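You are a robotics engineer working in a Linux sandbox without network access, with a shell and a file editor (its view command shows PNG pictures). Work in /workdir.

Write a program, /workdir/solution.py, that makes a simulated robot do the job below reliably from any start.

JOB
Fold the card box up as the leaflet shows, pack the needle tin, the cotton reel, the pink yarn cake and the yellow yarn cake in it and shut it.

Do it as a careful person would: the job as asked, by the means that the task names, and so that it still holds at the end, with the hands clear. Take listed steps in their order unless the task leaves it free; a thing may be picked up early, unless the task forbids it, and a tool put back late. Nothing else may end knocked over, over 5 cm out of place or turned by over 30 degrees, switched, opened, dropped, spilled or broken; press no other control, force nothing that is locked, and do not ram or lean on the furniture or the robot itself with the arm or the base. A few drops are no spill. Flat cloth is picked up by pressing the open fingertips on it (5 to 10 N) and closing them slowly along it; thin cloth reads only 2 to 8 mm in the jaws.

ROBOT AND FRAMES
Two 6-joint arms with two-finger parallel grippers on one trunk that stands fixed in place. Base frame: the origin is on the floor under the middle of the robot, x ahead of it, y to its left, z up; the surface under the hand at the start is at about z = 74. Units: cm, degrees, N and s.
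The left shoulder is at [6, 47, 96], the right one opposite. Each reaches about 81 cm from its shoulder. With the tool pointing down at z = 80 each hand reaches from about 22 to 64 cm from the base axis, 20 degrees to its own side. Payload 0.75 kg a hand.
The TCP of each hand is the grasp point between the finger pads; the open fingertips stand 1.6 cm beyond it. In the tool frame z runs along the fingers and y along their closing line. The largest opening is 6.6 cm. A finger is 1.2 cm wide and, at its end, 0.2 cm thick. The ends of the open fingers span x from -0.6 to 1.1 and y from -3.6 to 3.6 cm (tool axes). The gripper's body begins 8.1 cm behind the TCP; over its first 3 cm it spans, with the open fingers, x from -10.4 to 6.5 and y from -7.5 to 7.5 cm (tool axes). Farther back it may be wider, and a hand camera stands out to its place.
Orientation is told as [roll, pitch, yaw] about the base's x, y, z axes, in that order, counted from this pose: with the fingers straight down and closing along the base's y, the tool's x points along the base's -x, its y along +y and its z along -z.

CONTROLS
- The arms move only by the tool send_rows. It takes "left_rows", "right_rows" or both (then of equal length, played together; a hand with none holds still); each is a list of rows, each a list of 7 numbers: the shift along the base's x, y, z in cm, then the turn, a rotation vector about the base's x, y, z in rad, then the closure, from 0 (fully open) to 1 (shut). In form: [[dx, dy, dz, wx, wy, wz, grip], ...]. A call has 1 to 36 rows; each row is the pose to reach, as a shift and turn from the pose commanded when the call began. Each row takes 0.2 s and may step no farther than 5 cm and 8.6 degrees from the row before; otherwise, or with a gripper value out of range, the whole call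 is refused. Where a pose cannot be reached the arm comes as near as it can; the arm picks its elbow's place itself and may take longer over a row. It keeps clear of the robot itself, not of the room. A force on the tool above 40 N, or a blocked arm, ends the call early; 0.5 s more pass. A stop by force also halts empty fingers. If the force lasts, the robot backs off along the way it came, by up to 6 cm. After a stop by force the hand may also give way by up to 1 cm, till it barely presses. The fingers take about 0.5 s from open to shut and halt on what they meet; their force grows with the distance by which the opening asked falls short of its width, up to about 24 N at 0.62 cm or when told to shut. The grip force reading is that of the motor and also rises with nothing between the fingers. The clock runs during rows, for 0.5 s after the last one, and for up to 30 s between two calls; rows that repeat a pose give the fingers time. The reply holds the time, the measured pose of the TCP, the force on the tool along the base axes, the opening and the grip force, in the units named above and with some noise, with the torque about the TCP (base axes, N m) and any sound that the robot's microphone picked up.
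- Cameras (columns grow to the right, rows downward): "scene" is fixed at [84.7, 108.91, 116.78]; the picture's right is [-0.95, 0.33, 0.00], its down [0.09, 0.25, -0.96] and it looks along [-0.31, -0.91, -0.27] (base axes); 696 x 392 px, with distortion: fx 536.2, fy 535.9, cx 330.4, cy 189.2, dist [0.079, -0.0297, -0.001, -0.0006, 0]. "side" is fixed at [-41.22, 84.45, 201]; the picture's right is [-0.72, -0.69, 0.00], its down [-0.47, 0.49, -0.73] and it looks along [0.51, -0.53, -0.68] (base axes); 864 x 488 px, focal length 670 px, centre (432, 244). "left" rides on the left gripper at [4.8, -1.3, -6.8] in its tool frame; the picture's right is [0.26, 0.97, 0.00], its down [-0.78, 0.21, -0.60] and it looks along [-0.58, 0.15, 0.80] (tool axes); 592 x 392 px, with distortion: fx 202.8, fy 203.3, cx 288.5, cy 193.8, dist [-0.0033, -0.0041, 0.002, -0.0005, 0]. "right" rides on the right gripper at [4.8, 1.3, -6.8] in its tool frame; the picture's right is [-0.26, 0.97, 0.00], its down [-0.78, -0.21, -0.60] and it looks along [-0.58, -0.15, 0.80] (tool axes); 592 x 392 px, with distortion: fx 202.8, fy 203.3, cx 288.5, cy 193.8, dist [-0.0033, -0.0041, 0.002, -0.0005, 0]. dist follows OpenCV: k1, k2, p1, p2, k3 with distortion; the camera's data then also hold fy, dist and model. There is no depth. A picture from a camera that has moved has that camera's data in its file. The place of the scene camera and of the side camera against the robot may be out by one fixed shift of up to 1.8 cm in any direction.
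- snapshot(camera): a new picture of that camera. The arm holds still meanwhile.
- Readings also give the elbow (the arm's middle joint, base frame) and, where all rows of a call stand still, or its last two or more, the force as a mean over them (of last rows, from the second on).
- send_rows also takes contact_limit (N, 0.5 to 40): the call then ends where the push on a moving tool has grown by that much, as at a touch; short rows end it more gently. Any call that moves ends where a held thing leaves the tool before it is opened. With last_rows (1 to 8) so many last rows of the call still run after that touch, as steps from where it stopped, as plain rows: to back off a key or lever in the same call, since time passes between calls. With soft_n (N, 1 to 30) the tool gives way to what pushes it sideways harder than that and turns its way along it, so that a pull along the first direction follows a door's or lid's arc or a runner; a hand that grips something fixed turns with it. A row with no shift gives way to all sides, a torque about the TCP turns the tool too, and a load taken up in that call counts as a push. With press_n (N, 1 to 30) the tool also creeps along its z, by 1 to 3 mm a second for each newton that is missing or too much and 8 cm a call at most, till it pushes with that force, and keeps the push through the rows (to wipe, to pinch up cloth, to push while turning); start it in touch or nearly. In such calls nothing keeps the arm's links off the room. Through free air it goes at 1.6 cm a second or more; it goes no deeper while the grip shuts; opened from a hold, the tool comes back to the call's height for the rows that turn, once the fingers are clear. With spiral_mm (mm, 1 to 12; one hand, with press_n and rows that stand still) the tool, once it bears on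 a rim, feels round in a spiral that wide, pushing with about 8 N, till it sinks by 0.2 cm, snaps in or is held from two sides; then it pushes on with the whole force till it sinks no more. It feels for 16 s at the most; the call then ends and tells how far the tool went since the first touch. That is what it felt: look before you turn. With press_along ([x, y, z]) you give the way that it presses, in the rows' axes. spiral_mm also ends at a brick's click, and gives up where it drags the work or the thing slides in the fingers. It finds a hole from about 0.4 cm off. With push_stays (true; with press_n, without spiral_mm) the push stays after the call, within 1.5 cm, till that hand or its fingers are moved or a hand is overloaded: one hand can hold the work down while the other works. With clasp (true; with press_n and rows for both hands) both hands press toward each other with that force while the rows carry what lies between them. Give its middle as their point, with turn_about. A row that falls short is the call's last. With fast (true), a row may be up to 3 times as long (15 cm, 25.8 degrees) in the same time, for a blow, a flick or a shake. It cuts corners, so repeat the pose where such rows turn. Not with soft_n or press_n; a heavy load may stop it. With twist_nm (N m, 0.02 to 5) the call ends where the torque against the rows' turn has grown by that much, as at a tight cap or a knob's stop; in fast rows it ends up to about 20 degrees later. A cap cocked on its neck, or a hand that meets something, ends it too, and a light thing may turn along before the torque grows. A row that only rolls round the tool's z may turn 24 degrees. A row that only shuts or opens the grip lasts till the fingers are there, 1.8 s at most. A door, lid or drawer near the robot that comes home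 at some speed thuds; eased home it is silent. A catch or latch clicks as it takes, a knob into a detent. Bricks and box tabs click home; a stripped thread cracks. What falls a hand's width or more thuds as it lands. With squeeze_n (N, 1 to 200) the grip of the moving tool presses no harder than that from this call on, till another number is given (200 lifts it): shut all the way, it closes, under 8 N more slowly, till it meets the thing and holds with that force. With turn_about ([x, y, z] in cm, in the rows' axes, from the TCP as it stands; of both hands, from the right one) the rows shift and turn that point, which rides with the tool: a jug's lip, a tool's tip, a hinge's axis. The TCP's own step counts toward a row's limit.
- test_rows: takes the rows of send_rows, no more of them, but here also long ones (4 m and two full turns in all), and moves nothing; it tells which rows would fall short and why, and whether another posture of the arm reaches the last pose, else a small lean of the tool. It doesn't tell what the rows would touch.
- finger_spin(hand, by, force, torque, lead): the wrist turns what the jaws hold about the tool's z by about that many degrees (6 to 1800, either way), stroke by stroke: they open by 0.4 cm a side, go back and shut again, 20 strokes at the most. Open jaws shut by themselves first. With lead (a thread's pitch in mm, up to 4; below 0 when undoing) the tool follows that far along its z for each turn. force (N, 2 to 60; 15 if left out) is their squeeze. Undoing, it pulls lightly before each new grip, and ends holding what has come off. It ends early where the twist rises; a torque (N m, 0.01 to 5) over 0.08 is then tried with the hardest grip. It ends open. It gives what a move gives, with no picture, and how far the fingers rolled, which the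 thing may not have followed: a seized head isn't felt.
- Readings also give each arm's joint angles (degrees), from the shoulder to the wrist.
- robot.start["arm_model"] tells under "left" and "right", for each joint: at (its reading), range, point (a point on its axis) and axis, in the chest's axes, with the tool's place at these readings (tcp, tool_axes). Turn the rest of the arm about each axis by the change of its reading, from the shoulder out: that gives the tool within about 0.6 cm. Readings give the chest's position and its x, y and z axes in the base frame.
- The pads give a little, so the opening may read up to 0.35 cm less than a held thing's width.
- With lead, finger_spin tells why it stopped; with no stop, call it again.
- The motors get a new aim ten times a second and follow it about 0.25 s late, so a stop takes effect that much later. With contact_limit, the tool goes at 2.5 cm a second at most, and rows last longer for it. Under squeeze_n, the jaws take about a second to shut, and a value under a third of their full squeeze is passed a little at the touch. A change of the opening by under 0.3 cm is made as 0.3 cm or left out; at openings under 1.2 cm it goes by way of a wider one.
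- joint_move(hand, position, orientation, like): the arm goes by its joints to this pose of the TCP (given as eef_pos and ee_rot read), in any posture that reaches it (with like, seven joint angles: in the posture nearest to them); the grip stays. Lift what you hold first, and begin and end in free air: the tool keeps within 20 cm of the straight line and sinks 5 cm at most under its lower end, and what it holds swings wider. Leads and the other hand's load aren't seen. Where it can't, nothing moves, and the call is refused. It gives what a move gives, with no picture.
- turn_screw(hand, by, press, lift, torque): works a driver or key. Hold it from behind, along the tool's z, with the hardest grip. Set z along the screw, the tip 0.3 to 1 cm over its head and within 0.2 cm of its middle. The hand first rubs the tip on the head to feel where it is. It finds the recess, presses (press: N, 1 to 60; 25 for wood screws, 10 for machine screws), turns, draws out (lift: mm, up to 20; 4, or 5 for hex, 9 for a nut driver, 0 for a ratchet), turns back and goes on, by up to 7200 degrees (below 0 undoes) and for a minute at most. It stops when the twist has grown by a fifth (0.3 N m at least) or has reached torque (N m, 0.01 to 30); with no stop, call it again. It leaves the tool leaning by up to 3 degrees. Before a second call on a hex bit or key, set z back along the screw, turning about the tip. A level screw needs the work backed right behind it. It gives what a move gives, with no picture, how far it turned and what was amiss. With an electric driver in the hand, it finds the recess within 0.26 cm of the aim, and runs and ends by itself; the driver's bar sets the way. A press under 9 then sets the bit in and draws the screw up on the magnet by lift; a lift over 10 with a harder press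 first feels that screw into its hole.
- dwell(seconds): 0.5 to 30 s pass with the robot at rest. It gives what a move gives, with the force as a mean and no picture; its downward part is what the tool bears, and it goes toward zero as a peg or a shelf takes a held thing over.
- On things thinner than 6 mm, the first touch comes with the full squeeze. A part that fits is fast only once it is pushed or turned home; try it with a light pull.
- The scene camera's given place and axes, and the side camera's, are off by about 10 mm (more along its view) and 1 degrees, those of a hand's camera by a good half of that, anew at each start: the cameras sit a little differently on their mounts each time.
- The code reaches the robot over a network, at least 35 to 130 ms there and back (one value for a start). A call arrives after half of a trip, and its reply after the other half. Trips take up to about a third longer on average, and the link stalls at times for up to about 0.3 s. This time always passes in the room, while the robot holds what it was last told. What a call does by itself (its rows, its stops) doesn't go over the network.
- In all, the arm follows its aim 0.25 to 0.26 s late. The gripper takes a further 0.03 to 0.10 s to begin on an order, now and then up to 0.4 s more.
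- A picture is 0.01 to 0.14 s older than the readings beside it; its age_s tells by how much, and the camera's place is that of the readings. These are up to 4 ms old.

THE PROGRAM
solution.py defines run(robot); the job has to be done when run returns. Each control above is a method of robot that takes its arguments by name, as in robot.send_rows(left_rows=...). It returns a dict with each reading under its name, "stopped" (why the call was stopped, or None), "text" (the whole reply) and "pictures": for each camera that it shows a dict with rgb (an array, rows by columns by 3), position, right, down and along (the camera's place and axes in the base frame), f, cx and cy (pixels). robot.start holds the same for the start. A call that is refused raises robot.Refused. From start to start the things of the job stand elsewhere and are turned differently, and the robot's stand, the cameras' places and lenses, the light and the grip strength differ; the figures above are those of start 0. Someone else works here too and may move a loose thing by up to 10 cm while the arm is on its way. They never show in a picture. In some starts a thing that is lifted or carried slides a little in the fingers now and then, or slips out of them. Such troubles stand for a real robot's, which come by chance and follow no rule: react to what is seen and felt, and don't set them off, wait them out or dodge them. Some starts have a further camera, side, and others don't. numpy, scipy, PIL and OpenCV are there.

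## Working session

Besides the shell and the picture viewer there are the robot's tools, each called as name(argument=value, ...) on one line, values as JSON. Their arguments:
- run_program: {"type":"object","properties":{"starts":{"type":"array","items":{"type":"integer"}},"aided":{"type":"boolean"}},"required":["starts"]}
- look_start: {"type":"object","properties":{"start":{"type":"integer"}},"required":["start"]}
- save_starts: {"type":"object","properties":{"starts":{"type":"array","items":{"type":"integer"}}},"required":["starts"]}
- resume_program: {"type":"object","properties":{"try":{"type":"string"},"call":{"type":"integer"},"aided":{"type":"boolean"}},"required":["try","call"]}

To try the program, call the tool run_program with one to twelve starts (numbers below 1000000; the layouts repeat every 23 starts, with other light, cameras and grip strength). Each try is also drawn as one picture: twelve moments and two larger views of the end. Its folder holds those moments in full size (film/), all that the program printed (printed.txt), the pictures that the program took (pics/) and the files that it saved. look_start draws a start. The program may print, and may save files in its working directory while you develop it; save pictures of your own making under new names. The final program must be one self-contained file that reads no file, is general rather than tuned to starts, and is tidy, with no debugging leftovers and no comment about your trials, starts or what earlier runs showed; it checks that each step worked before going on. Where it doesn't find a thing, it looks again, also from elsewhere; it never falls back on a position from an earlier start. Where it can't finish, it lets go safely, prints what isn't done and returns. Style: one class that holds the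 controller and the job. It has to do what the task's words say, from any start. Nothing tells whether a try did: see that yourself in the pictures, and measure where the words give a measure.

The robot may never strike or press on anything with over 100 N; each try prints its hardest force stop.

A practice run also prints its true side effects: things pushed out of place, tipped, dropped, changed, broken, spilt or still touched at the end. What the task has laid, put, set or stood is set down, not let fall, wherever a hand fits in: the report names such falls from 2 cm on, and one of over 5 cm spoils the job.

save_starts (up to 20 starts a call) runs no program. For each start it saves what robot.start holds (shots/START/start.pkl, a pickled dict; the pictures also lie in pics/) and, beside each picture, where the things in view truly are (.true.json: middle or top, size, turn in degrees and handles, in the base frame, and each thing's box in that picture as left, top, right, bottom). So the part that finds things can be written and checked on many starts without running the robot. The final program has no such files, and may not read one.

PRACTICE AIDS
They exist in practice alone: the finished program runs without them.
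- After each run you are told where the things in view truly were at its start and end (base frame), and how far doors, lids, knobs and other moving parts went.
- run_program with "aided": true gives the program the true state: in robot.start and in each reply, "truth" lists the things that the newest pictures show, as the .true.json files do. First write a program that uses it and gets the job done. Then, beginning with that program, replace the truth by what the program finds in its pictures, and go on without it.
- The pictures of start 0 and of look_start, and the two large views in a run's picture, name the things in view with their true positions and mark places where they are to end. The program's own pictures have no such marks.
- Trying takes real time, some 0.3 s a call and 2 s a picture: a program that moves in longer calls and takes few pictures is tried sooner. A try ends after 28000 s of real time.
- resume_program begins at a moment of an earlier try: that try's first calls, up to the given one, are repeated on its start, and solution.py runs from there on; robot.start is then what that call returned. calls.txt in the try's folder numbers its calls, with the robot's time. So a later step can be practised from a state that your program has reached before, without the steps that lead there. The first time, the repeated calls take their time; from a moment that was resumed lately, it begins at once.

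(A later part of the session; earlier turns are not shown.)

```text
truly, at the end (base frame, cm): card box middle [39.5, -0.1, 74.1], turned 1.0 degrees; needle tin middle [36.9, -3.6, 75.2], turned 1.0 degrees; card box inside top [39.5, 0.0, 74.3], turned 1.0 degrees; cotton reel middle [43.6, -3.1, 75.4], turned 137.0 degrees; pink yarn cake middle [36.4, 2.7, 75.5], turned 138.0 degrees; yellow yarn cake middle [43.2, 2.5, 75.5], turned -110.0 degrees; card box wall top middle [39.6, -8.5, 79.5], turned to 86.0 degrees (shut 90.0, open 0.0); card box front wall middle [39.6, -8.8, 76.8], turned to 89.5 degrees (shut 90.0, open 0.0); card box inner wall middle [39.6, -8.1, 76.9], turned to 93.3 degrees (shut 90.0, open 0.0); card box lid flap middle [39.6, -7.7, 77.2], turned to 87.2 degrees (shut 90.0, open 0.0); card box left front ear middle [34.4, -8.5, 76.8], turned to 89.6 degrees (shut 90.0, open 0.0); card box lid middle [39.5, 0.6, 79.4], turned to 92.6 degrees (shut 90.0, open 0.0); card box back wall middle [39.4, 8.6, 76.8], turned to 87.7 degrees (shut 90.0, open 0.0); card box left back ear middle [34.2, 8.1, 76.8], turned to 89.8 degrees (shut 90.0, open 0.0); card box left lid wing middle [32.0, 0.2, 77.4], turned to 94.7 degrees (shut 90.0, open 0.0); card box right lid wing middle [47.0, 0.3, 77.4], turned to 96.2 degrees (shut 90.0, open 0.0)
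truly, parts that move: card box lid turns from 90 (shut) to 0 (open) degrees: 0 at the start, -1.4 to 92.6 on the way, 92.6 at the end; card box back wall turns from 90 (shut) to 0 (open) degrees: -0 at the start, -0.5 to 90.5 on the way, 87.7 at the end; card box right lid wing turns from 90 (shut) to 0 (open) degrees: 0 at the start, 0 to 162.4 on the way, 96.2 at the end; card box right back ear turns from 90 (shut) to 0 (open) degrees: 0 at the start, -53.7 to 155.4 on the way, 89.8 at the end; card box left lid wing turns from 90 (shut) to 0 (open) degrees: 0 at the start, 0 to 159.6 on the way, 94.7 at the end; card box left back ear turns from 90 (shut) to 0 (open) degrees: 0 at the start, -50.9 to 156.4 on the way, 89.8 at the end; card box lid flap turns from 90 (shut) to 0 (open) degrees: 0 at the start, 0 to 130.3 on the way, 87.2 at the end; card box right side turns from 90 (shut) to 0 (open) degrees: -0 at the start, -0 to 153.3 on the way, 91.1 at the end
The box is folded, packed and shut.
t=1034 front wall=89.5 wall top=86.0 inner wall=93.3 back wall=87.7 lid=92.6 flap=87.2 side+1=91.1 front ear+1=89.6 back ear+1=89.8 wing+1=96.2 side-1=89.9 front ear-1=89.6 back ear-1=89.8 wing-1=94.7

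start 57: the program ran to its end; ended at 1029 s after 492 calls; force stops 0; side effects: none; picture: runs/094_start57/film.png
truly, at the start (base frame, cm): card box middle [34.2, 4.4, 74.1], turned 11.0 degrees; needle tin middle [35.8, -35.1, 74.9], turned -16.0 degrees; card box inside top [34.2, 4.6, 74.3], turned 11.0 degrees; cotton reel middle [36.9, -21.2, 75.1], turned -39.0 degrees; pink yarn cake middle [28.7, 49.5, 75.2], turned 146.0 degrees; yellow yarn cake middle [47.9, 32.3, 75.2], turned 23.0 degrees; card box front wall middle [36.4, -6.7, 74.1], turned to -0.0 degrees (shut 90.0, open 0.0); card box wall top middle [37.0, -9.6, 74.1], turned to -0.0 degrees (shut 90.0, open 0.0); card box inner wall middle [37.6, -12.5, 74.1], turned to -0.0 degrees (shut 90.0, open 0.0); card box left front ear middle [25.8, -8.7, 74.1], turned to -0.0 degrees (shut 90.0, open 0.0); card box lid middle [29.9, 26.1, 74.1], turned to 0.0 degrees (shut 90.0, open 0.0); card box back wall middle [32.0, 15.5, 74.1], turned to -0.0 degrees (shut 90.0, open 0.0); card box right lid wing middle [39.4, 28.4, 74.1], turned to 0.0 degrees (shut 90.0, open 0.0); card box right back ear middle [42.6, 17.6, 74.1], turned to 0.0 degrees (shut 90.0, open 0.0); card box right front ear middle [47.0, -4.5, 74.1], turned to -0.0 degrees (shut 90.0, open 0.0); card box left side middle [23.6, 2.3, 74.1], turned to -0.0 degrees (shut 90.0, open 0.0)
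truly, at the end (base frame, cm): card box middle [39.7, -0.5, 74.1], turned -1.0 degrees; needle tin middle [37.6, -4.0, 75.2], turned 0.0 degrees; cotton reel middle [44.2, -3.5, 75.4], turned -26.0 degrees; pink yarn cake middle [36.8, 2.4, 75.5], turned 146.0 degrees; yellow yarn cake middle [43.3, 2.1, 75.5], turned 31.0 degrees; card box wall top middle [39.6, -8.9, 79.5], turned to 85.8 degrees (shut 90.0, open 0.0); card box front wall middle [39.6, -9.2, 76.8], turned to 89.5 degrees (shut 90.0, open 0.0); card box inner wall middle [39.6, -8.5, 76.9], turned to 93.4 degrees (shut 90.0, open 0.0); card box lid flap middle [39.6, -8.1, 77.1], turned to 87.0 degrees (shut 90.0, open 0.0); card box left front ear middle [34.4, -8.8, 76.8], turned to 89.6 degrees (shut 90.0, open 0.0); card box lid middle [39.7, 0.2, 79.4], turned to 92.8 degrees (shut 90.0, open 0.0); card box back wall middle [39.8, 8.2, 76.8], turned to 87.7 degrees (shut 90.0, open 0.0); card box right back ear middle [45.1, 7.7, 76.8], turned to 89.5 degrees (shut 90.0, open 0.0); card box left back ear middle [34.6, 7.9, 76.8], turned to 89.5 degrees (shut 90.0, open 0.0); card box right lid wing middle [47.2, -0.3, 77.3], turned to 95.1 degrees (shut 90.0, open 0.0); card box right side middle [47.9, -0.7, 76.8], turned to 89.5 degrees (shut 90.0, open 0.0)
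truly, parts that move: card box front wall turns from 90 (shut) to 0 (open) degrees: -0 at the start, -0.1 to 90.5 on the way, 89.5 at the end; card box wall top turns from 90 (shut) to 0 (open) degrees: -0 at the start, -0 to 97.4 on the way, 85.8 at the end; card box inner wall turns from 90 (shut) to 0 (open) degrees: -0 at the start, -0 to 109.1 on the way, 93.4 at the end; card box left front ear turns from 90 (shut) to 0 (open) degrees: -0 at the start, -65.4 to 155.9 on the way, 89.6 at the end; card box lid turns from 90 (shut) to 0 (open) degrees: 0 at the start, -1.6 to 92.8 on the way, 92.8 at the end; card box back wall turns from 90 (shut) to 0 (open) degrees: -0 at the start, -0.3 to 90.5 on the way, 87.7 at the end; card box right lid wing turns from 90 (shut) to 0 (open) degrees: 0 at the start, 0 to 160.8 on the way, 95.1 at the end; card box right back ear turns from 90 (shut) to 0 (open) degrees: 0 at the start, -29.6 to 155.1 on the way, 89.5 at the end
The box is folded, packed and shut.
t=1029 front wall=89.5 wall top=85.8 inner wall=93.4 back wall=87.7 lid=92.8 flap=87.0 side+1=89.5 front ear+1=89.6 back ear+1=89.5 wing+1=95.1 side-1=89.9 front ear-1=89.6 back ear-1=89.5 wing-1=95.2

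start 58: the program ran to its end; ended at 1020 s after 494 calls; force stops 0; side effects: none; picture: runs/094_start58/film.png
truly, at the start (base frame, cm): card box middle [41.5, -0.7, 74.1], turned 23.0 degrees; needle tin middle [42.6, -35.3, 74.9], turned 62.0 degrees; card box inside top [41.4, -0.6, 74.3], turned 23.0 degrees; cotton reel middle [50.9, -46.0, 75.1], turned -140.0 degrees; pink yarn cake middle [48.8, 33.6, 75.2], turned 65.0 degrees; yellow yarn cake middle [65.1, 24.1, 75.2], turned 110.0 degrees; card box left front ear middle [36.0, -15.3, 74.1], turned to -0.0 degrees (shut 90.0, open 0.0); card box inner wall middle [48.3, -16.6, 74.1], turned to -0.0 degrees (shut 90.0, open 0.0); card box wall top middle [47.2, -13.9, 74.1], turned to -0.0 degrees (shut 90.0, open 0.0); card box front wall middle [46.0, -11.1, 74.1], turned to -0.0 degrees (shut 90.0, open 0.0); card box left side middle [31.5, -5.0, 74.1], turned to -0.0 degrees (shut 90.0, open 0.0); card box left back ear middle [27.1, 5.3, 74.1], turned to 0.0 degrees (shut 90.0, open 0.0); card box left lid wing middle [23.6, 16.0, 74.1], turned to 0.0 degrees (shut 90.0, open 0.0); card box back wall middle [37.0, 9.7, 74.1], turned to -0.0 degrees (shut 90.0, open 0.0); card box lid middle [32.7, 19.6, 74.1], turned to -0.0 degrees (shut 90.0, open 0.0); card box right front ear middle [55.9, -6.8, 74.1], turned to -0.0 degrees (shut 90.0, open 0.0)
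truly, at the end (base frame, cm): card box middle [39.9, -0.5, 74.1], turned -2.0 degrees; needle tin middle [37.2, -3.9, 75.2], turned -1.0 degrees; card box inside top [39.9, -0.4, 74.3], turned -2.0 degrees; cotton reel middle [43.4, -3.8, 75.4], turned -142.0 degrees; pink yarn cake middle [36.7, 2.1, 75.5], turned 70.0 degrees; yellow yarn cake middle [42.1, 1.7, 75.5], turned 127.0 degrees; card box wall top middle [39.7, -8.9, 79.5], turned to 87.0 degrees (shut 90.0, open 0.0); card box front wall middle [39.7, -9.2, 76.8], turned to 89.5 degrees (shut 90.0, open 0.0); card box inner wall middle [39.7, -8.5, 76.9], turned to 92.3 degrees (shut 90.0, open 0.0); card box lid flap middle [39.7, -8.0, 77.2], turned to 87.2 degrees (shut 90.0, open 0.0); card box left front ear middle [34.4, -8.7, 76.8], turned to 89.6 degrees (shut 90.0, open 0.0); card box right front ear middle [44.9, -9.0, 76.8], turned to 89.6 degrees (shut 90.0, open 0.0); card box lid middle [39.9, 0.2, 79.4], turned to 92.6 degrees (shut 90.0, open 0.0); card box back wall middle [40.1, 8.2, 76.8], turned to 87.7 degrees (shut 90.0, open 0.0); card box left back ear middle [34.9, 8.0, 76.8], turned to 89.5 degrees (shut 90.0, open 0.0); card box right back ear middle [45.3, 7.7, 76.8], turned to 89.5 degrees (shut 90.0, open 0.0)
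truly, parts that move: card box left front ear turns from 90 (shut) to 0 (open) degrees: -0 at the start, -52.4 to 155.5 on the way, 89.6 at the end; card box inner wall turns from 90 (shut) to 0 (open) degrees: -0 at the start, -0 to 109.4 on the way, 92.3 at the end; card box wall top turns from 90 (shut) to 0 (open) degrees: -0 at the start, -0 to 97.6 on the way, 87 at the end; card box front wall turns from 90 (shut) to 0 (open) degrees: -0 at the start, -0.1 to 90.5 on the way, 89.5 at the end; card box left side turns from 90 (shut) to 0 (open) degrees: -0 at the start, -0 to 153 on the way, 89.8 at the end; card box left back ear turns from 90 (shut) to 0 (open) degrees: 0 at the start, -52.4 to 155.5 on the way, 89.5 at the end; card box left lid wing turns from 90 (shut) to 0 (open) degrees: 0 at the start, 0 to 160.8 on the way, 95.5 at the end; card box back wall turns from 90 (shut) to 0 (open) degrees: -0 at the start, -0.6 to 90.5 on the way, 87.7 at the end
The box is folded, packed and shut.
t=1020 front wall=89.5 wall top=87.0 inner wall=92.3 back wall=87.7 lid=92.6 flap=87.2 side+1=90.4 front ear+1=89.6 back ear+1=89.5 wing+1=96.3 side-1=89.8 front ear-1=89.6 back ear-1=89.5 wing-1=95.5

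start 60: the program ran to its end; ended at 1059 s after 492 calls; force stops 0; side effects: none; picture: runs/094_start60/film.png
truly, at the start (base frame, cm): card box middle [42.7, -5.1, 74.1], turned 28.0 degrees; needle tin middle [59.0, -45.1, 74.9], turned -73.0 degrees; card box inside top [42.6, -5.0, 74.3], turned 28.0 degrees; cotton reel middle [48.8, -44.0, 75.1], turned 59.0 degrees; pink yarn cake middle [37.9, 32.8, 75.2], turned 105.0 degrees; yellow yarn cake middle [50.4, 27.5, 75.2], turned 143.0 degrees; card box inner wall middle [50.9, -20.3, 74.1], turned to -0.0 degrees (shut 90.0, open 0.0); card box left front ear middle [38.5, -20.2, 74.1], turned to -0.0 degrees (shut 90.0, open 0.0); card box wall top middle [49.5, -17.7, 74.1], turned to -0.0 degrees (shut 90.0, open 0.0); card box front wall middle [48.1, -15.1, 74.1], turned to -0.0 degrees (shut 90.0, open 0.0); card box left lid wing middle [23.4, 10.0, 74.1], turned to 0.0 degrees (shut 90.0, open 0.0); card box lid middle [32.1, 14.3, 74.1], turned to -0.0 degrees (shut 90.0, open 0.0); card box left back ear middle [27.8, -0.4, 74.1], turned to 0.0 degrees (shut 90.0, open 0.0); card box back wall middle [37.3, 4.8, 74.1], turned to -0.0 degrees (shut 90.0, open 0.0); card box lid flap middle [27.2, 23.4, 74.1], turned to 0.0 degrees (shut 90.0, open 0.0); card box left side middle [33.2, -10.3, 74.1], turned to -0.0 degrees (shut 90.0, open 0.0)
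truly, at the end (base frame, cm): card box middle [40.0, 0.1, 74.1], turned 0.0 degrees; needle tin middle [37.4, -3.3, 75.2], turned 0.0 degrees; card box inside top [40.0, 0.3, 74.3], turned 0.0 degrees; cotton reel middle [43.9, -3.1, 75.4], turned 56.0 degrees; pink yarn cake middle [37.1, 3.0, 75.5], turned 113.0 degrees; yellow yarn cake middle [43.6, 2.7, 75.5], turned 147.0 degrees; card box wall top middle [40.0, -8.2, 79.5], turned to 85.9 degrees (shut 90.0, open 0.0); card box front wall middle [40.0, -8.6, 76.8], turned to 89.5 degrees (shut 90.0, open 0.0); card box lid flap middle [40.0, -7.4, 77.2], turned to 87.4 degrees (shut 90.0, open 0.0); card box inner wall middle [40.0, -7.8, 76.9], turned to 93.3 degrees (shut 90.0, open 0.0); card box right front ear middle [45.1, -8.2, 76.7], turned to 89.6 degrees (shut 90.0, open 0.0); card box left front ear middle [34.7, -8.2, 76.8], turned to 89.6 degrees (shut 90.0, open 0.0); card box lid middle [40.0, 0.8, 79.4], turned to 92.4 degrees (shut 90.0, open 0.0); card box back wall middle [40.0, 8.9, 76.8], turned to 87.6 degrees (shut 90.0, open 0.0); card box left back ear middle [34.8, 8.5, 76.8], turned to 89.7 degrees (shut 90.0, open 0.0); card box right lid wing middle [47.5, 0.5, 77.4], turned to 95.8 degrees (shut 90.0, open 0.0)
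truly, parts that move: card box inner wall turns from 90 (shut) to 0 (open) degrees: -0 at the start, -0 to 109.5 on the way, 93.3 at the end; card box left front ear turns from 90 (shut) to 0 (open) degrees: -0 at the start, -65.7 to 155.6 on the way, 89.6 at the end; card box wall top turns from 90 (shut) to 0 (open) degrees: -0 at the start, -0.1 to 97.5 on the way, 85.9 at the end; card box front wall turns from 90 (shut) to 0 (open) degrees: -0 at the start, -0.1 to 90.5 on the way, 89.5 at the end; card box left lid wing turns from 90 (shut) to 0 (open) degrees: 0 at the start, 0 to 159.3 on the way, 94.3 at the end; card box lid turns from 90 (shut) to 0 (open) degrees: -0 at the start, -1.7 to 92.4 on the way, 92.4 at the end; card box left back ear turns from 90 (shut) to 0 (open) degrees: 0 at the start, -65.6 to 156.8 on the way, 89.7 at the end; card box back wall turns from 90 (shut) to 0 (open) degrees: -0 at the start, -1.2 to 90.5 on the way, 87.6 at the end
The box is folded, packed and shut.
t=1059 front wall=89.5 wall top=85.9 inner wall=93.3 back wall=87.6 lid=92.4 flap=87.4 side+1=91.1 front ear+1=89.6 back ear+1=89.6 wing+1=95.8 side-1=89.9 front ear-1=89.6 back ear-1=89.7 wing-1=94.3

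start 62: the program ran to its end; ended at 1054 s after 487 calls; force stops 0; side effects: none; picture: runs/094_start62/film.png
truly, at the start (base frame, cm): card box middle [34.5, -7.6, 74.1], turned 6.0 degrees; needle tin middle [30.8, -47.4, 74.9], turned -91.0 degrees; card box inside top [34.4, -7.5, 74.3], turned 6.0 degrees; cotton reel middle [52.3, -47.3, 75.1], turned 37.0 degrees; pink yarn cake middle [37.8, 38.3, 75.2], turned -174.0 degrees; yellow yarn cake middle [56.1, 28.6, 75.2], turned 143.0 degrees; card box inner wall middle [36.2, -24.8, 74.1], turned to -0.0 degrees (shut 90.0, open 0.0); card box lid middle [32.2, 14.4, 74.1], turned to 0.0 degrees (shut 90.0, open 0.0); card box wall top middle [35.9, -21.9, 74.1], turned to -0.0 degrees (shut 90.0, open 0.0); card box back wall middle [33.3, 3.6, 74.1], turned to -0.0 degrees (shut 90.0, open 0.0); card box right lid wing middle [41.9, 15.7, 74.1], turned to 0.0 degrees (shut 90.0, open 0.0); card box front wall middle [35.6, -18.9, 74.1], turned to -0.0 degrees (shut 90.0, open 0.0); card box left lid wing middle [22.5, 13.7, 74.1], turned to 0.0 degrees (shut 90.0, open 0.0); card box lid flap middle [31.2, 24.7, 74.1], turned to 0.0 degrees (shut 90.0, open 0.0); card box right back ear middle [44.1, 4.6, 74.1], turned to 0.0 degrees (shut 90.0, open 0.0); card box left front ear middle [24.8, -19.9, 74.1], turned to -0.0 degrees (shut 90.0, open 0.0)
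truly, at the end (base frame, cm): card box middle [40.0, -0.6, 74.1], turned -1.0 degrees; needle tin middle [37.1, -4.0, 75.2], turned 178.0 degrees; card box inside top [40.0, -0.4, 74.3], turned -1.0 degrees; cotton reel middle [44.2, -3.8, 75.4], turned 35.0 degrees; pink yarn cake middle [37.1, 2.2, 75.5], turned -161.0 degrees; yellow yarn cake middle [43.7, 1.8, 75.5], turned 147.0 degrees; card box wall top middle [39.8, -9.0, 79.5], turned to 86.4 degrees (shut 90.0, open 0.0); card box front wall middle [39.8, -9.3, 76.8], turned to 89.5 degrees (shut 90.0, open 0.0); card box inner wall middle [39.8, -8.6, 76.9], turned to 92.8 degrees (shut 90.0, open 0.0); card box lid flap middle [39.8, -8.1, 77.1], turned to 86.9 degrees (shut 90.0, open 0.0); card box left front ear middle [34.6, -8.9, 76.8], turned to 89.6 degrees (shut 90.0, open 0.0); card box right front ear middle [45.0, -9.0, 76.7], turned to 89.6 degrees (shut 90.0, open 0.0); card box lid middle [40.0, 0.1, 79.4], turned to 92.8 degrees (shut 90.0, open 0.0); card box back wall middle [40.1, 8.2, 76.8], turned to 87.7 degrees (shut 90.0, open 0.0); card box left back ear middle [34.9, 7.8, 76.8], turned to 89.6 degrees (shut 90.0, open 0.0); card box right back ear middle [45.3, 7.6, 76.7], turned to 89.9 degrees (shut 90.0, open 0.0)
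truly, parts that move: card box inner wall turns from 90 (shut) to 0 (open) degrees: -0 at the start, -0 to 109.5 on the way, 92.8 at the end; card box lid turns from 90 (shut) to 0 (open) degrees: 0 at the start, -1.5 to 92.8 on the way, 92.8 at the end; card box wall top turns from 90 (shut) to 0 (open) degrees: -0 at the start, -0 to 97.4 on the way, 86.4 at the end; card box back wall turns from 90 (shut) to 0 (open) degrees: -0 at the start, -0.5 to 90.5 on the way, 87.7 at the end; card box right lid wing turns from 90 (shut) to 0 (open) degrees: 0 at the start, 0 to 160.7 on the way, 95.2 at the end; card box front wall turns from 90 (shut) to 0 (open) degrees: -0 at the start, -0.1 to 90.5 on the way, 89.5 at the end; card box left lid wing turns from 90 (shut) to 0 (open) degrees: 0 at the start, 0 to 161.1 on the way, 95.4 at the end; card box lid flap turns from 90 (shut) to 0 (open) degrees: 0 at the start, 0 to 129.3 on the way, 86.9 at the end
The box is folded, packed and shut.
t=1054 front wall=89.5 wall top=86.4 inner wall=92.8 back wall=87.7 lid=92.8 flap=86.9 side+1=91.2 front ear+1=89.6 back ear+1=89.9 wing+1=95.2 side-1=90.0 front ear-1=89.6 back ear-1=89.6 wing-1=95.4

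start 64: the program ran to its end; ended at 1070 s after 497 calls; force stops 0; side effects: none; picture: runs/094_start64/film.png
truly, at the start (base frame, cm): card box middle [34.1, -6.0, 74.1], turned 7.0 degrees; needle tin middle [43.2, -38.1, 74.9], turned -24.0 degrees; card box inside top [34.0, -5.8, 74.3], turned 7.0 degrees; cotton reel middle [57.8, -33.6, 75.1], turned -144.0 degrees; pink yarn cake middle [53.7, 37.0, 75.2], turned -73.0 degrees; yellow yarn cake middle [28.3, 36.7, 75.2], turned 173.0 degrees; card box front wall middle [35.4, -17.3, 74.1], turned to -0.0 degrees (shut 90.0, open 0.0); card box wall top middle [35.7, -20.2, 74.1], turned to -0.0 degrees (shut 90.0, open 0.0); card box inner wall middle [36.0, -23.2, 74.1], turned to -0.0 degrees (shut 90.0, open 0.0); card box left front ear middle [24.6, -18.4, 74.1], turned to -0.0 degrees (shut 90.0, open 0.0); card box left side middle [23.3, -7.2, 74.1], turned to -0.0 degrees (shut 90.0, open 0.0); card box right front ear middle [46.1, -16.0, 74.1], turned to -0.0 degrees (shut 90.0, open 0.0); card box back wall middle [32.8, 5.2, 74.1], turned to -0.0 degrees (shut 90.0, open 0.0); card box lid middle [31.5, 16.0, 74.1], turned to 0.0 degrees (shut 90.0, open 0.0); card box right side middle [44.8, -4.8, 74.1], turned to -0.0 degrees (shut 90.0, open 0.0); card box right lid wing middle [41.2, 17.4, 74.1], turned to 0.0 degrees (shut 90.0, open 0.0)
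truly, at the end (base frame, cm): card box middle [40.1, 0.1, 74.1], turned 0.0 degrees; needle tin middle [37.5, -3.4, 75.2], turned 0.0 degrees; cotton reel middle [44.2, -3.0, 75.4], turned -143.0 degrees; pink yarn cake middle [37.1, 2.7, 75.5], turned -68.0 degrees; yellow yarn cake middle [43.6, 2.6, 75.5], turned -175.0 degrees; card box wall top middle [40.2, -8.2, 79.5], turned to 85.0 degrees (shut 90.0, open 0.0); card box front wall middle [40.2, -8.6, 76.8], turned to 89.5 degrees (shut 90.0, open 0.0); card box inner wall middle [40.2, -7.9, 76.9], turned to 94.2 degrees (shut 90.0, open 0.0); card box lid flap middle [40.2, -7.4, 77.2], turned to 87.3 degrees (shut 90.0, open 0.0); card box left front ear middle [35.0, -8.3, 76.8], turned to 89.6 degrees (shut 90.0, open 0.0); card box right front ear middle [45.3, -8.2, 76.8], turned to 89.6 degrees (shut 90.0, open 0.0); card box lid middle [40.1, 0.8, 79.4], turned to 92.5 degrees (shut 90.0, open 0.0); card box back wall middle [40.1, 8.9, 76.8], turned to 87.6 degrees (shut 90.0, open 0.0); card box left back ear middle [34.9, 8.4, 76.8], turned to 89.7 degrees (shut 90.0, open 0.0); card box left lid wing middle [32.5, 0.4, 77.4], turned to 93.4 degrees (shut 90.0, open 0.0); card box right lid wing middle [47.7, 0.5, 77.4], turned to 94.3 degrees (shut 90.0, open 0.0)
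truly, parts that move: card box front wall turns from 90 (shut) to 0 (open) degrees: -0 at the start, -0.1 to 90.5 on the way, 89.5 at the end; card box wall top turns from 90 (shut) to 0 (open) degrees: -0 at the start, -0.1 to 98.2 on the way, 85 at the end; card box inner wall turns from 90 (shut) to 0 (open) degrees: -0 at the start, -0 to 110 on the way, 94.2 at the end; card box left front ear turns from 90 (shut) to 0 (open) degrees: -0 at the start, -65.6 to 155.3 on the way, 89.6 at the end; card box left side turns from 90 (shut) to 0 (open) degrees: -0 at the start, -0 to 156.9 on the way, 90.2 at the end; card box right front ear turns from 90 (shut) to 0 (open) degrees: -0 at the start, -47.7 to 155.1 on the way, 89.6 at the end; card box back wall turns from 90 (shut) to 0 (open) degrees: -0 at the start, -0.4 to 90.5 on the way, 87.6 at the end; card box lid turns from 90 (shut) to 0 (open) degrees: 0 at the start, -1.5 to 92.5 on the way, 92.5 at the end
The box is folded, packed and shut.
t=1070 front wall=89.5 wall top=85.0 inner wall=94.2 back wall=87.6 lid=92.5 flap=87.3 side+1=90.9 front ear+1=89.6 back ear+1=89.7 wing+1=94.3 side-1=90.2 front ear-1=89.6 back ear-1=89.7 wing-1=93.4

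start 66: the program ran to its end; ended at 1118 s after 546 calls; force stops 0; side effects: none; picture: runs/094_start66/film.png
truly, at the start (base frame, cm): card box middle [44.6, -5.7, 74.1], turned 30.0 degrees; needle tin middle [38.0, -52.7, 74.9], turned -40.0 degrees; card box inside top [44.5, -5.6, 74.3], turned 30.0 degrees; cotton reel middle [33.6, -27.4, 75.1], turned -159.0 degrees; pink yarn cake middle [40.8, 30.3, 75.2], turned 178.0 degrees; yellow yarn cake middle [53.9, 30.2, 75.2], turned -136.0 degrees; card box left front ear middle [40.9, -20.9, 74.1], turned to -0.0 degrees (shut 90.0, open 0.0); card box inner wall middle [53.3, -20.7, 74.1], turned to -0.0 degrees (shut 90.0, open 0.0); card box wall top middle [51.8, -18.1, 74.1], turned to -0.0 degrees (shut 90.0, open 0.0); card box front wall middle [50.3, -15.5, 74.1], turned to -0.0 degrees (shut 90.0, open 0.0); card box left side middle [35.3, -11.2, 74.1], turned to -0.0 degrees (shut 90.0, open 0.0); card box left lid wing middle [24.9, 8.8, 74.1], turned to 0.0 degrees (shut 90.0, open 0.0); card box right front ear middle [59.6, -10.0, 74.1], turned to -0.0 degrees (shut 90.0, open 0.0); card box lid middle [33.5, 13.4, 74.1], turned to 0.0 degrees (shut 90.0, open 0.0); card box left back ear middle [29.6, -1.4, 74.1], turned to 0.0 degrees (shut 90.0, open 0.0); card box back wall middle [38.9, 4.1, 74.1], turned to -0.0 degrees (shut 90.0, open 0.0)
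truly, at the end (base frame, cm): card box middle [38.8, -0.1, 74.1], turned 0.0 degrees; card box inside top [38.8, 0.0, 74.3], turned 0.0 degrees; pink yarn cake middle [36.1, 2.7, 75.5], turned -174.0 degrees; yellow yarn cake middle [42.3, 2.5, 75.5], turned -126.0 degrees; card box wall top middle [38.8, -8.5, 79.5], turned to 86.3 degrees (shut 90.0, open 0.0); card box front wall middle [38.8, -8.8, 76.8], turned to 89.5 degrees (shut 90.0, open 0.0); card box lid flap middle [38.8, -7.7, 77.2], turned to 87.4 degrees (shut 90.0, open 0.0); card box inner wall middle [38.8, -8.1, 76.9], turned to 92.9 degrees (shut 90.0, open 0.0); card box left front ear middle [33.5, -8.5, 76.8], turned to 89.6 degrees (shut 90.0, open 0.0); card box right front ear middle [43.9, -8.5, 76.8], turned to 89.6 degrees (shut 90.0, open 0.0); card box lid middle [38.8, 0.6, 79.4], turned to 92.4 degrees (shut 90.0, open 0.0); card box back wall middle [38.8, 8.6, 76.8], turned to 87.6 degrees (shut 90.0, open 0.0); card box right back ear middle [43.9, 8.2, 76.8], turned to 89.6 degrees (shut 90.0, open 0.0); card box left back ear middle [33.5, 8.2, 76.8], turned to 89.6 degrees (shut 90.0, open 0.0); card box left lid wing middle [31.2, 0.2, 77.4], turned to 93.9 degrees (shut 90.0, open 0.0); card box right lid wing middle [46.3, 0.2, 77.4], turned to 94.9 degrees (shut 90.0, open 0.0)
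truly, parts that move: card box left front ear turns from 90 (shut) to 0 (open) degrees: -0 at the start, -62.7 to 155.6 on the way, 89.6 at the end; card box inner wall turns from 90 (shut) to 0 (open) degrees: -0 at the start, -0 to 109.9 on the way, 92.9 at the end; card box wall top turns from 90 (shut) to 0 (open) degrees: -0 at the start, -0 to 98.3 on the way, 86.3 at the end; card box front wall turns from 90 (shut) to 0 (open) degrees: -0 at the start, -0.1 to 90.5 on the way, 89.5 at the end; card box left side turns from 90 (shut) to 0 (open) degrees: -0 at the start, -0 to 156 on the way, 90.1 at the end; card box left lid wing turns from 90 (shut) to 0 (open) degrees: 0 at the start, 0 to 158.8 on the way, 93.9 at the end; card box right front ear turns from 90 (shut) to 0 (open) degrees: -0 at the start, -49.3 to 155.7 on the way, 89.6 at the end; card box lid turns from 90 (shut) to 0 (open) degrees: 0 at the start, -1.5 to 92.4 on the way, 92.4 at the end
[67] MISHAP until:782 | put_aside:908 | pick_up:1378 the yellow yarn cake is not between the fingers
The box is folded, packed and shut.
t=1118 front wall=89.5 wall top=86.3 inner wall=92.9 back wall=87.6 lid=92.4 flap=87.4 side+1=90.6 front ear+1=89.6 back ear+1=89.6 wing+1=94.9 side-1=90.1 front ear-1=89.6 back ear-1=89.6 wing-1=93.9
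```

```bash
cd /workdir; sed -n '/^\[53 /,/^\[70 /p' runs/094_start29/log.txt | cut -c1-260; grep -h WRIST runs/094_start*/log.txt | cut -c1-150 | head
```

```text
[53 90s] LOOK ok=True share 0.98 n=126 sig [0.03 0.11 0.12] box [43.83 -9.59 73.66] err [-0.17  0.41] yaw 171.0 err 0.0 side+1 1±1.2/-0.0
[54 92s] travel:374<press:386  R[ 0.2 18.1  8.2] d[0.2 0.1 0.2] F[1. 0. 4.] o0.0    
[55 94s] press:387<drag_blank:943  R[ 0.1 18.   0.6] d[ 0.1 -0.   0.1] F[-4.  2. 10.] o0.0    
[56 96s] travel:374<press:386  L[-0.  -3.9  8.3] d[-0.   0.1  0.3] F[-17. -13.   1.] o0.0 R[ 0.1 18.   0.6] d[ 0.1 -0.   0.1] F[-5.  3. 11.] o0.0    
[57 98s] press:387<drag_blank:943  L[-0.1 -4.1  0.7] d[-0.1 -0.1  0.2] F[-5. -3.  7.] o0.0 R[ 0.1 17.9  0.6] d[ 0.1 -0.1  0.1] F[-4.  2. 11.] o0.0    
[58 101s] drag_blank:949<bring_box:928  L[ -7.2 -13.9   1. ] d[2.7 2.4 0.5] F[-9. -6.  3.] o0.0 R[-3.5  8.5  0.7] d[1.9 3.3 0.3] F[ 2. -3. -1.] o0.0   STOP stopped in row 16 (right hand): the force on the tool passed its limit at 40 N (the readings are from af
[58 101s] MISHAP until:782 | act:1046 | bring_box:928 | drag_blank:949 | move:307 | play:349 a move was stopped
[59 104s] back_off:395<back_off:1600  L[ -7.1 -14.    1. ] d[ 0.  -0.1  0. ] F[ 0. -1. -0.] o1.51 R[-3.5  8.6  0.7] d[ 0.   0.1 -0. ] F[ 2. -3. -1.] o0.0    
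[60 106s] back_off:397<back_off:1600  L[ -7.3 -13.9  17.4] d[-0.2  0.1 -0.6] F[-0. -1. -7.] o1.51 R[-3.5  8.6  0.7] d[ 0.   0.1 -0. ] F[ 1. -3. -0.] o0.0    
[61 108s] back_off:395<back_off:1600  R[-3.5  8.6  0.7] d[ 0.   0.1 -0. ] F[-1. -0.  0.] o1.51    
[62 111s] back_off:397<back_off:1600     
[63 112s] travel:372<stand_by:382     
[64 114s] travel:374<stand_by:382     
[65 115s] travel:372<look:602     
[66 117s] travel:374<look:602     
[67 117s] LOOK ok=False share 0.03 n=4 sig [2.27 0.99 4.53] box [43.83 -9.59 73.66] err [ 3.63 -8.89] yaw 171.0 err -6.0 side+1 1±10.0/0.2
[67 117s] LOOK ok=True share 0.99 n=100 sig [0.06 0.09 0.17] box [39.87 -0.4  73.66] err [-0.33  0.3 ] yaw 177.2 err 0.2 side+1 7±6.3/0.2
[68 120s] travel:374<look:602     
[69 120s] LOOK ok=True share 0.96 n=153 sig [0.03 0.03 0.08] box [39.88 -0.47 73.66] err [-0.32  0.23] yaw 177.2 err 0.2 side+1 2±1.5/0.2
[70 122s] travel:374<press:386  R[-0.1 18.   8.1] d[-0.1 -0.   0.1] F[ 1. -0.  3.] o0.0    
[204 400s] WRIST press:387<act:1073 left j4 60.0 71.0 j5 32.0 36.0 now [  33.   26.  109.   56.   37. -102.]
[200 405s] WRIST press:387<act:1073 right j4 60.0 70.0 j5 32.0 36.0 now [  34.   26.  110.   57.   37. -109.]
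[172 346s] WRIST press:387<act:1073 left j4 63.0 74.0 j5 32.0 36.0 now [ 35.  27. 107.  58.  37. -95.]
[188 342s] WRIST press:387<act:1073 left j4 67.0 79.0 j5 32.0 35.0 now [ 33.  26. 109.  63.  36. -96.]
[65 109s] WRIST press:387<drag_blank:943 left j4 47.0 75.0 j5 14.0 21.0 now [ 37.   6. 135.  38.  23. -75.]
[68 114s] WRIST drag_blank:949<bring_box:928 left j4 40.0 72.0 j5 14.0 21.0 now [  38.   21.  137.   75.   14. -114.]
[380 793s] WRIST fold:1297<until:782 left j4 44.0 71.0 j5 32.0 39.0 now [ 23.  31. 118.  74.  41. -40.]
[177 328s] WRIST press:387<act:1073 left j4 64.0 75.0 j5 32.0 35.0 now [ 35.  26. 108.  61.  36. -97.]
[197 383s] WRIST travel:371<look:602 left j4 59.0 72.0 j5 33.0 37.0 now [  35.   37.  107.   72.   30. -114.]
[176 340s] WRIST press:387<act:1073 left j4 61.0 73.0 j5 32.0 35.0 now [ 35.  26. 108.  57.  36. -98.]
```

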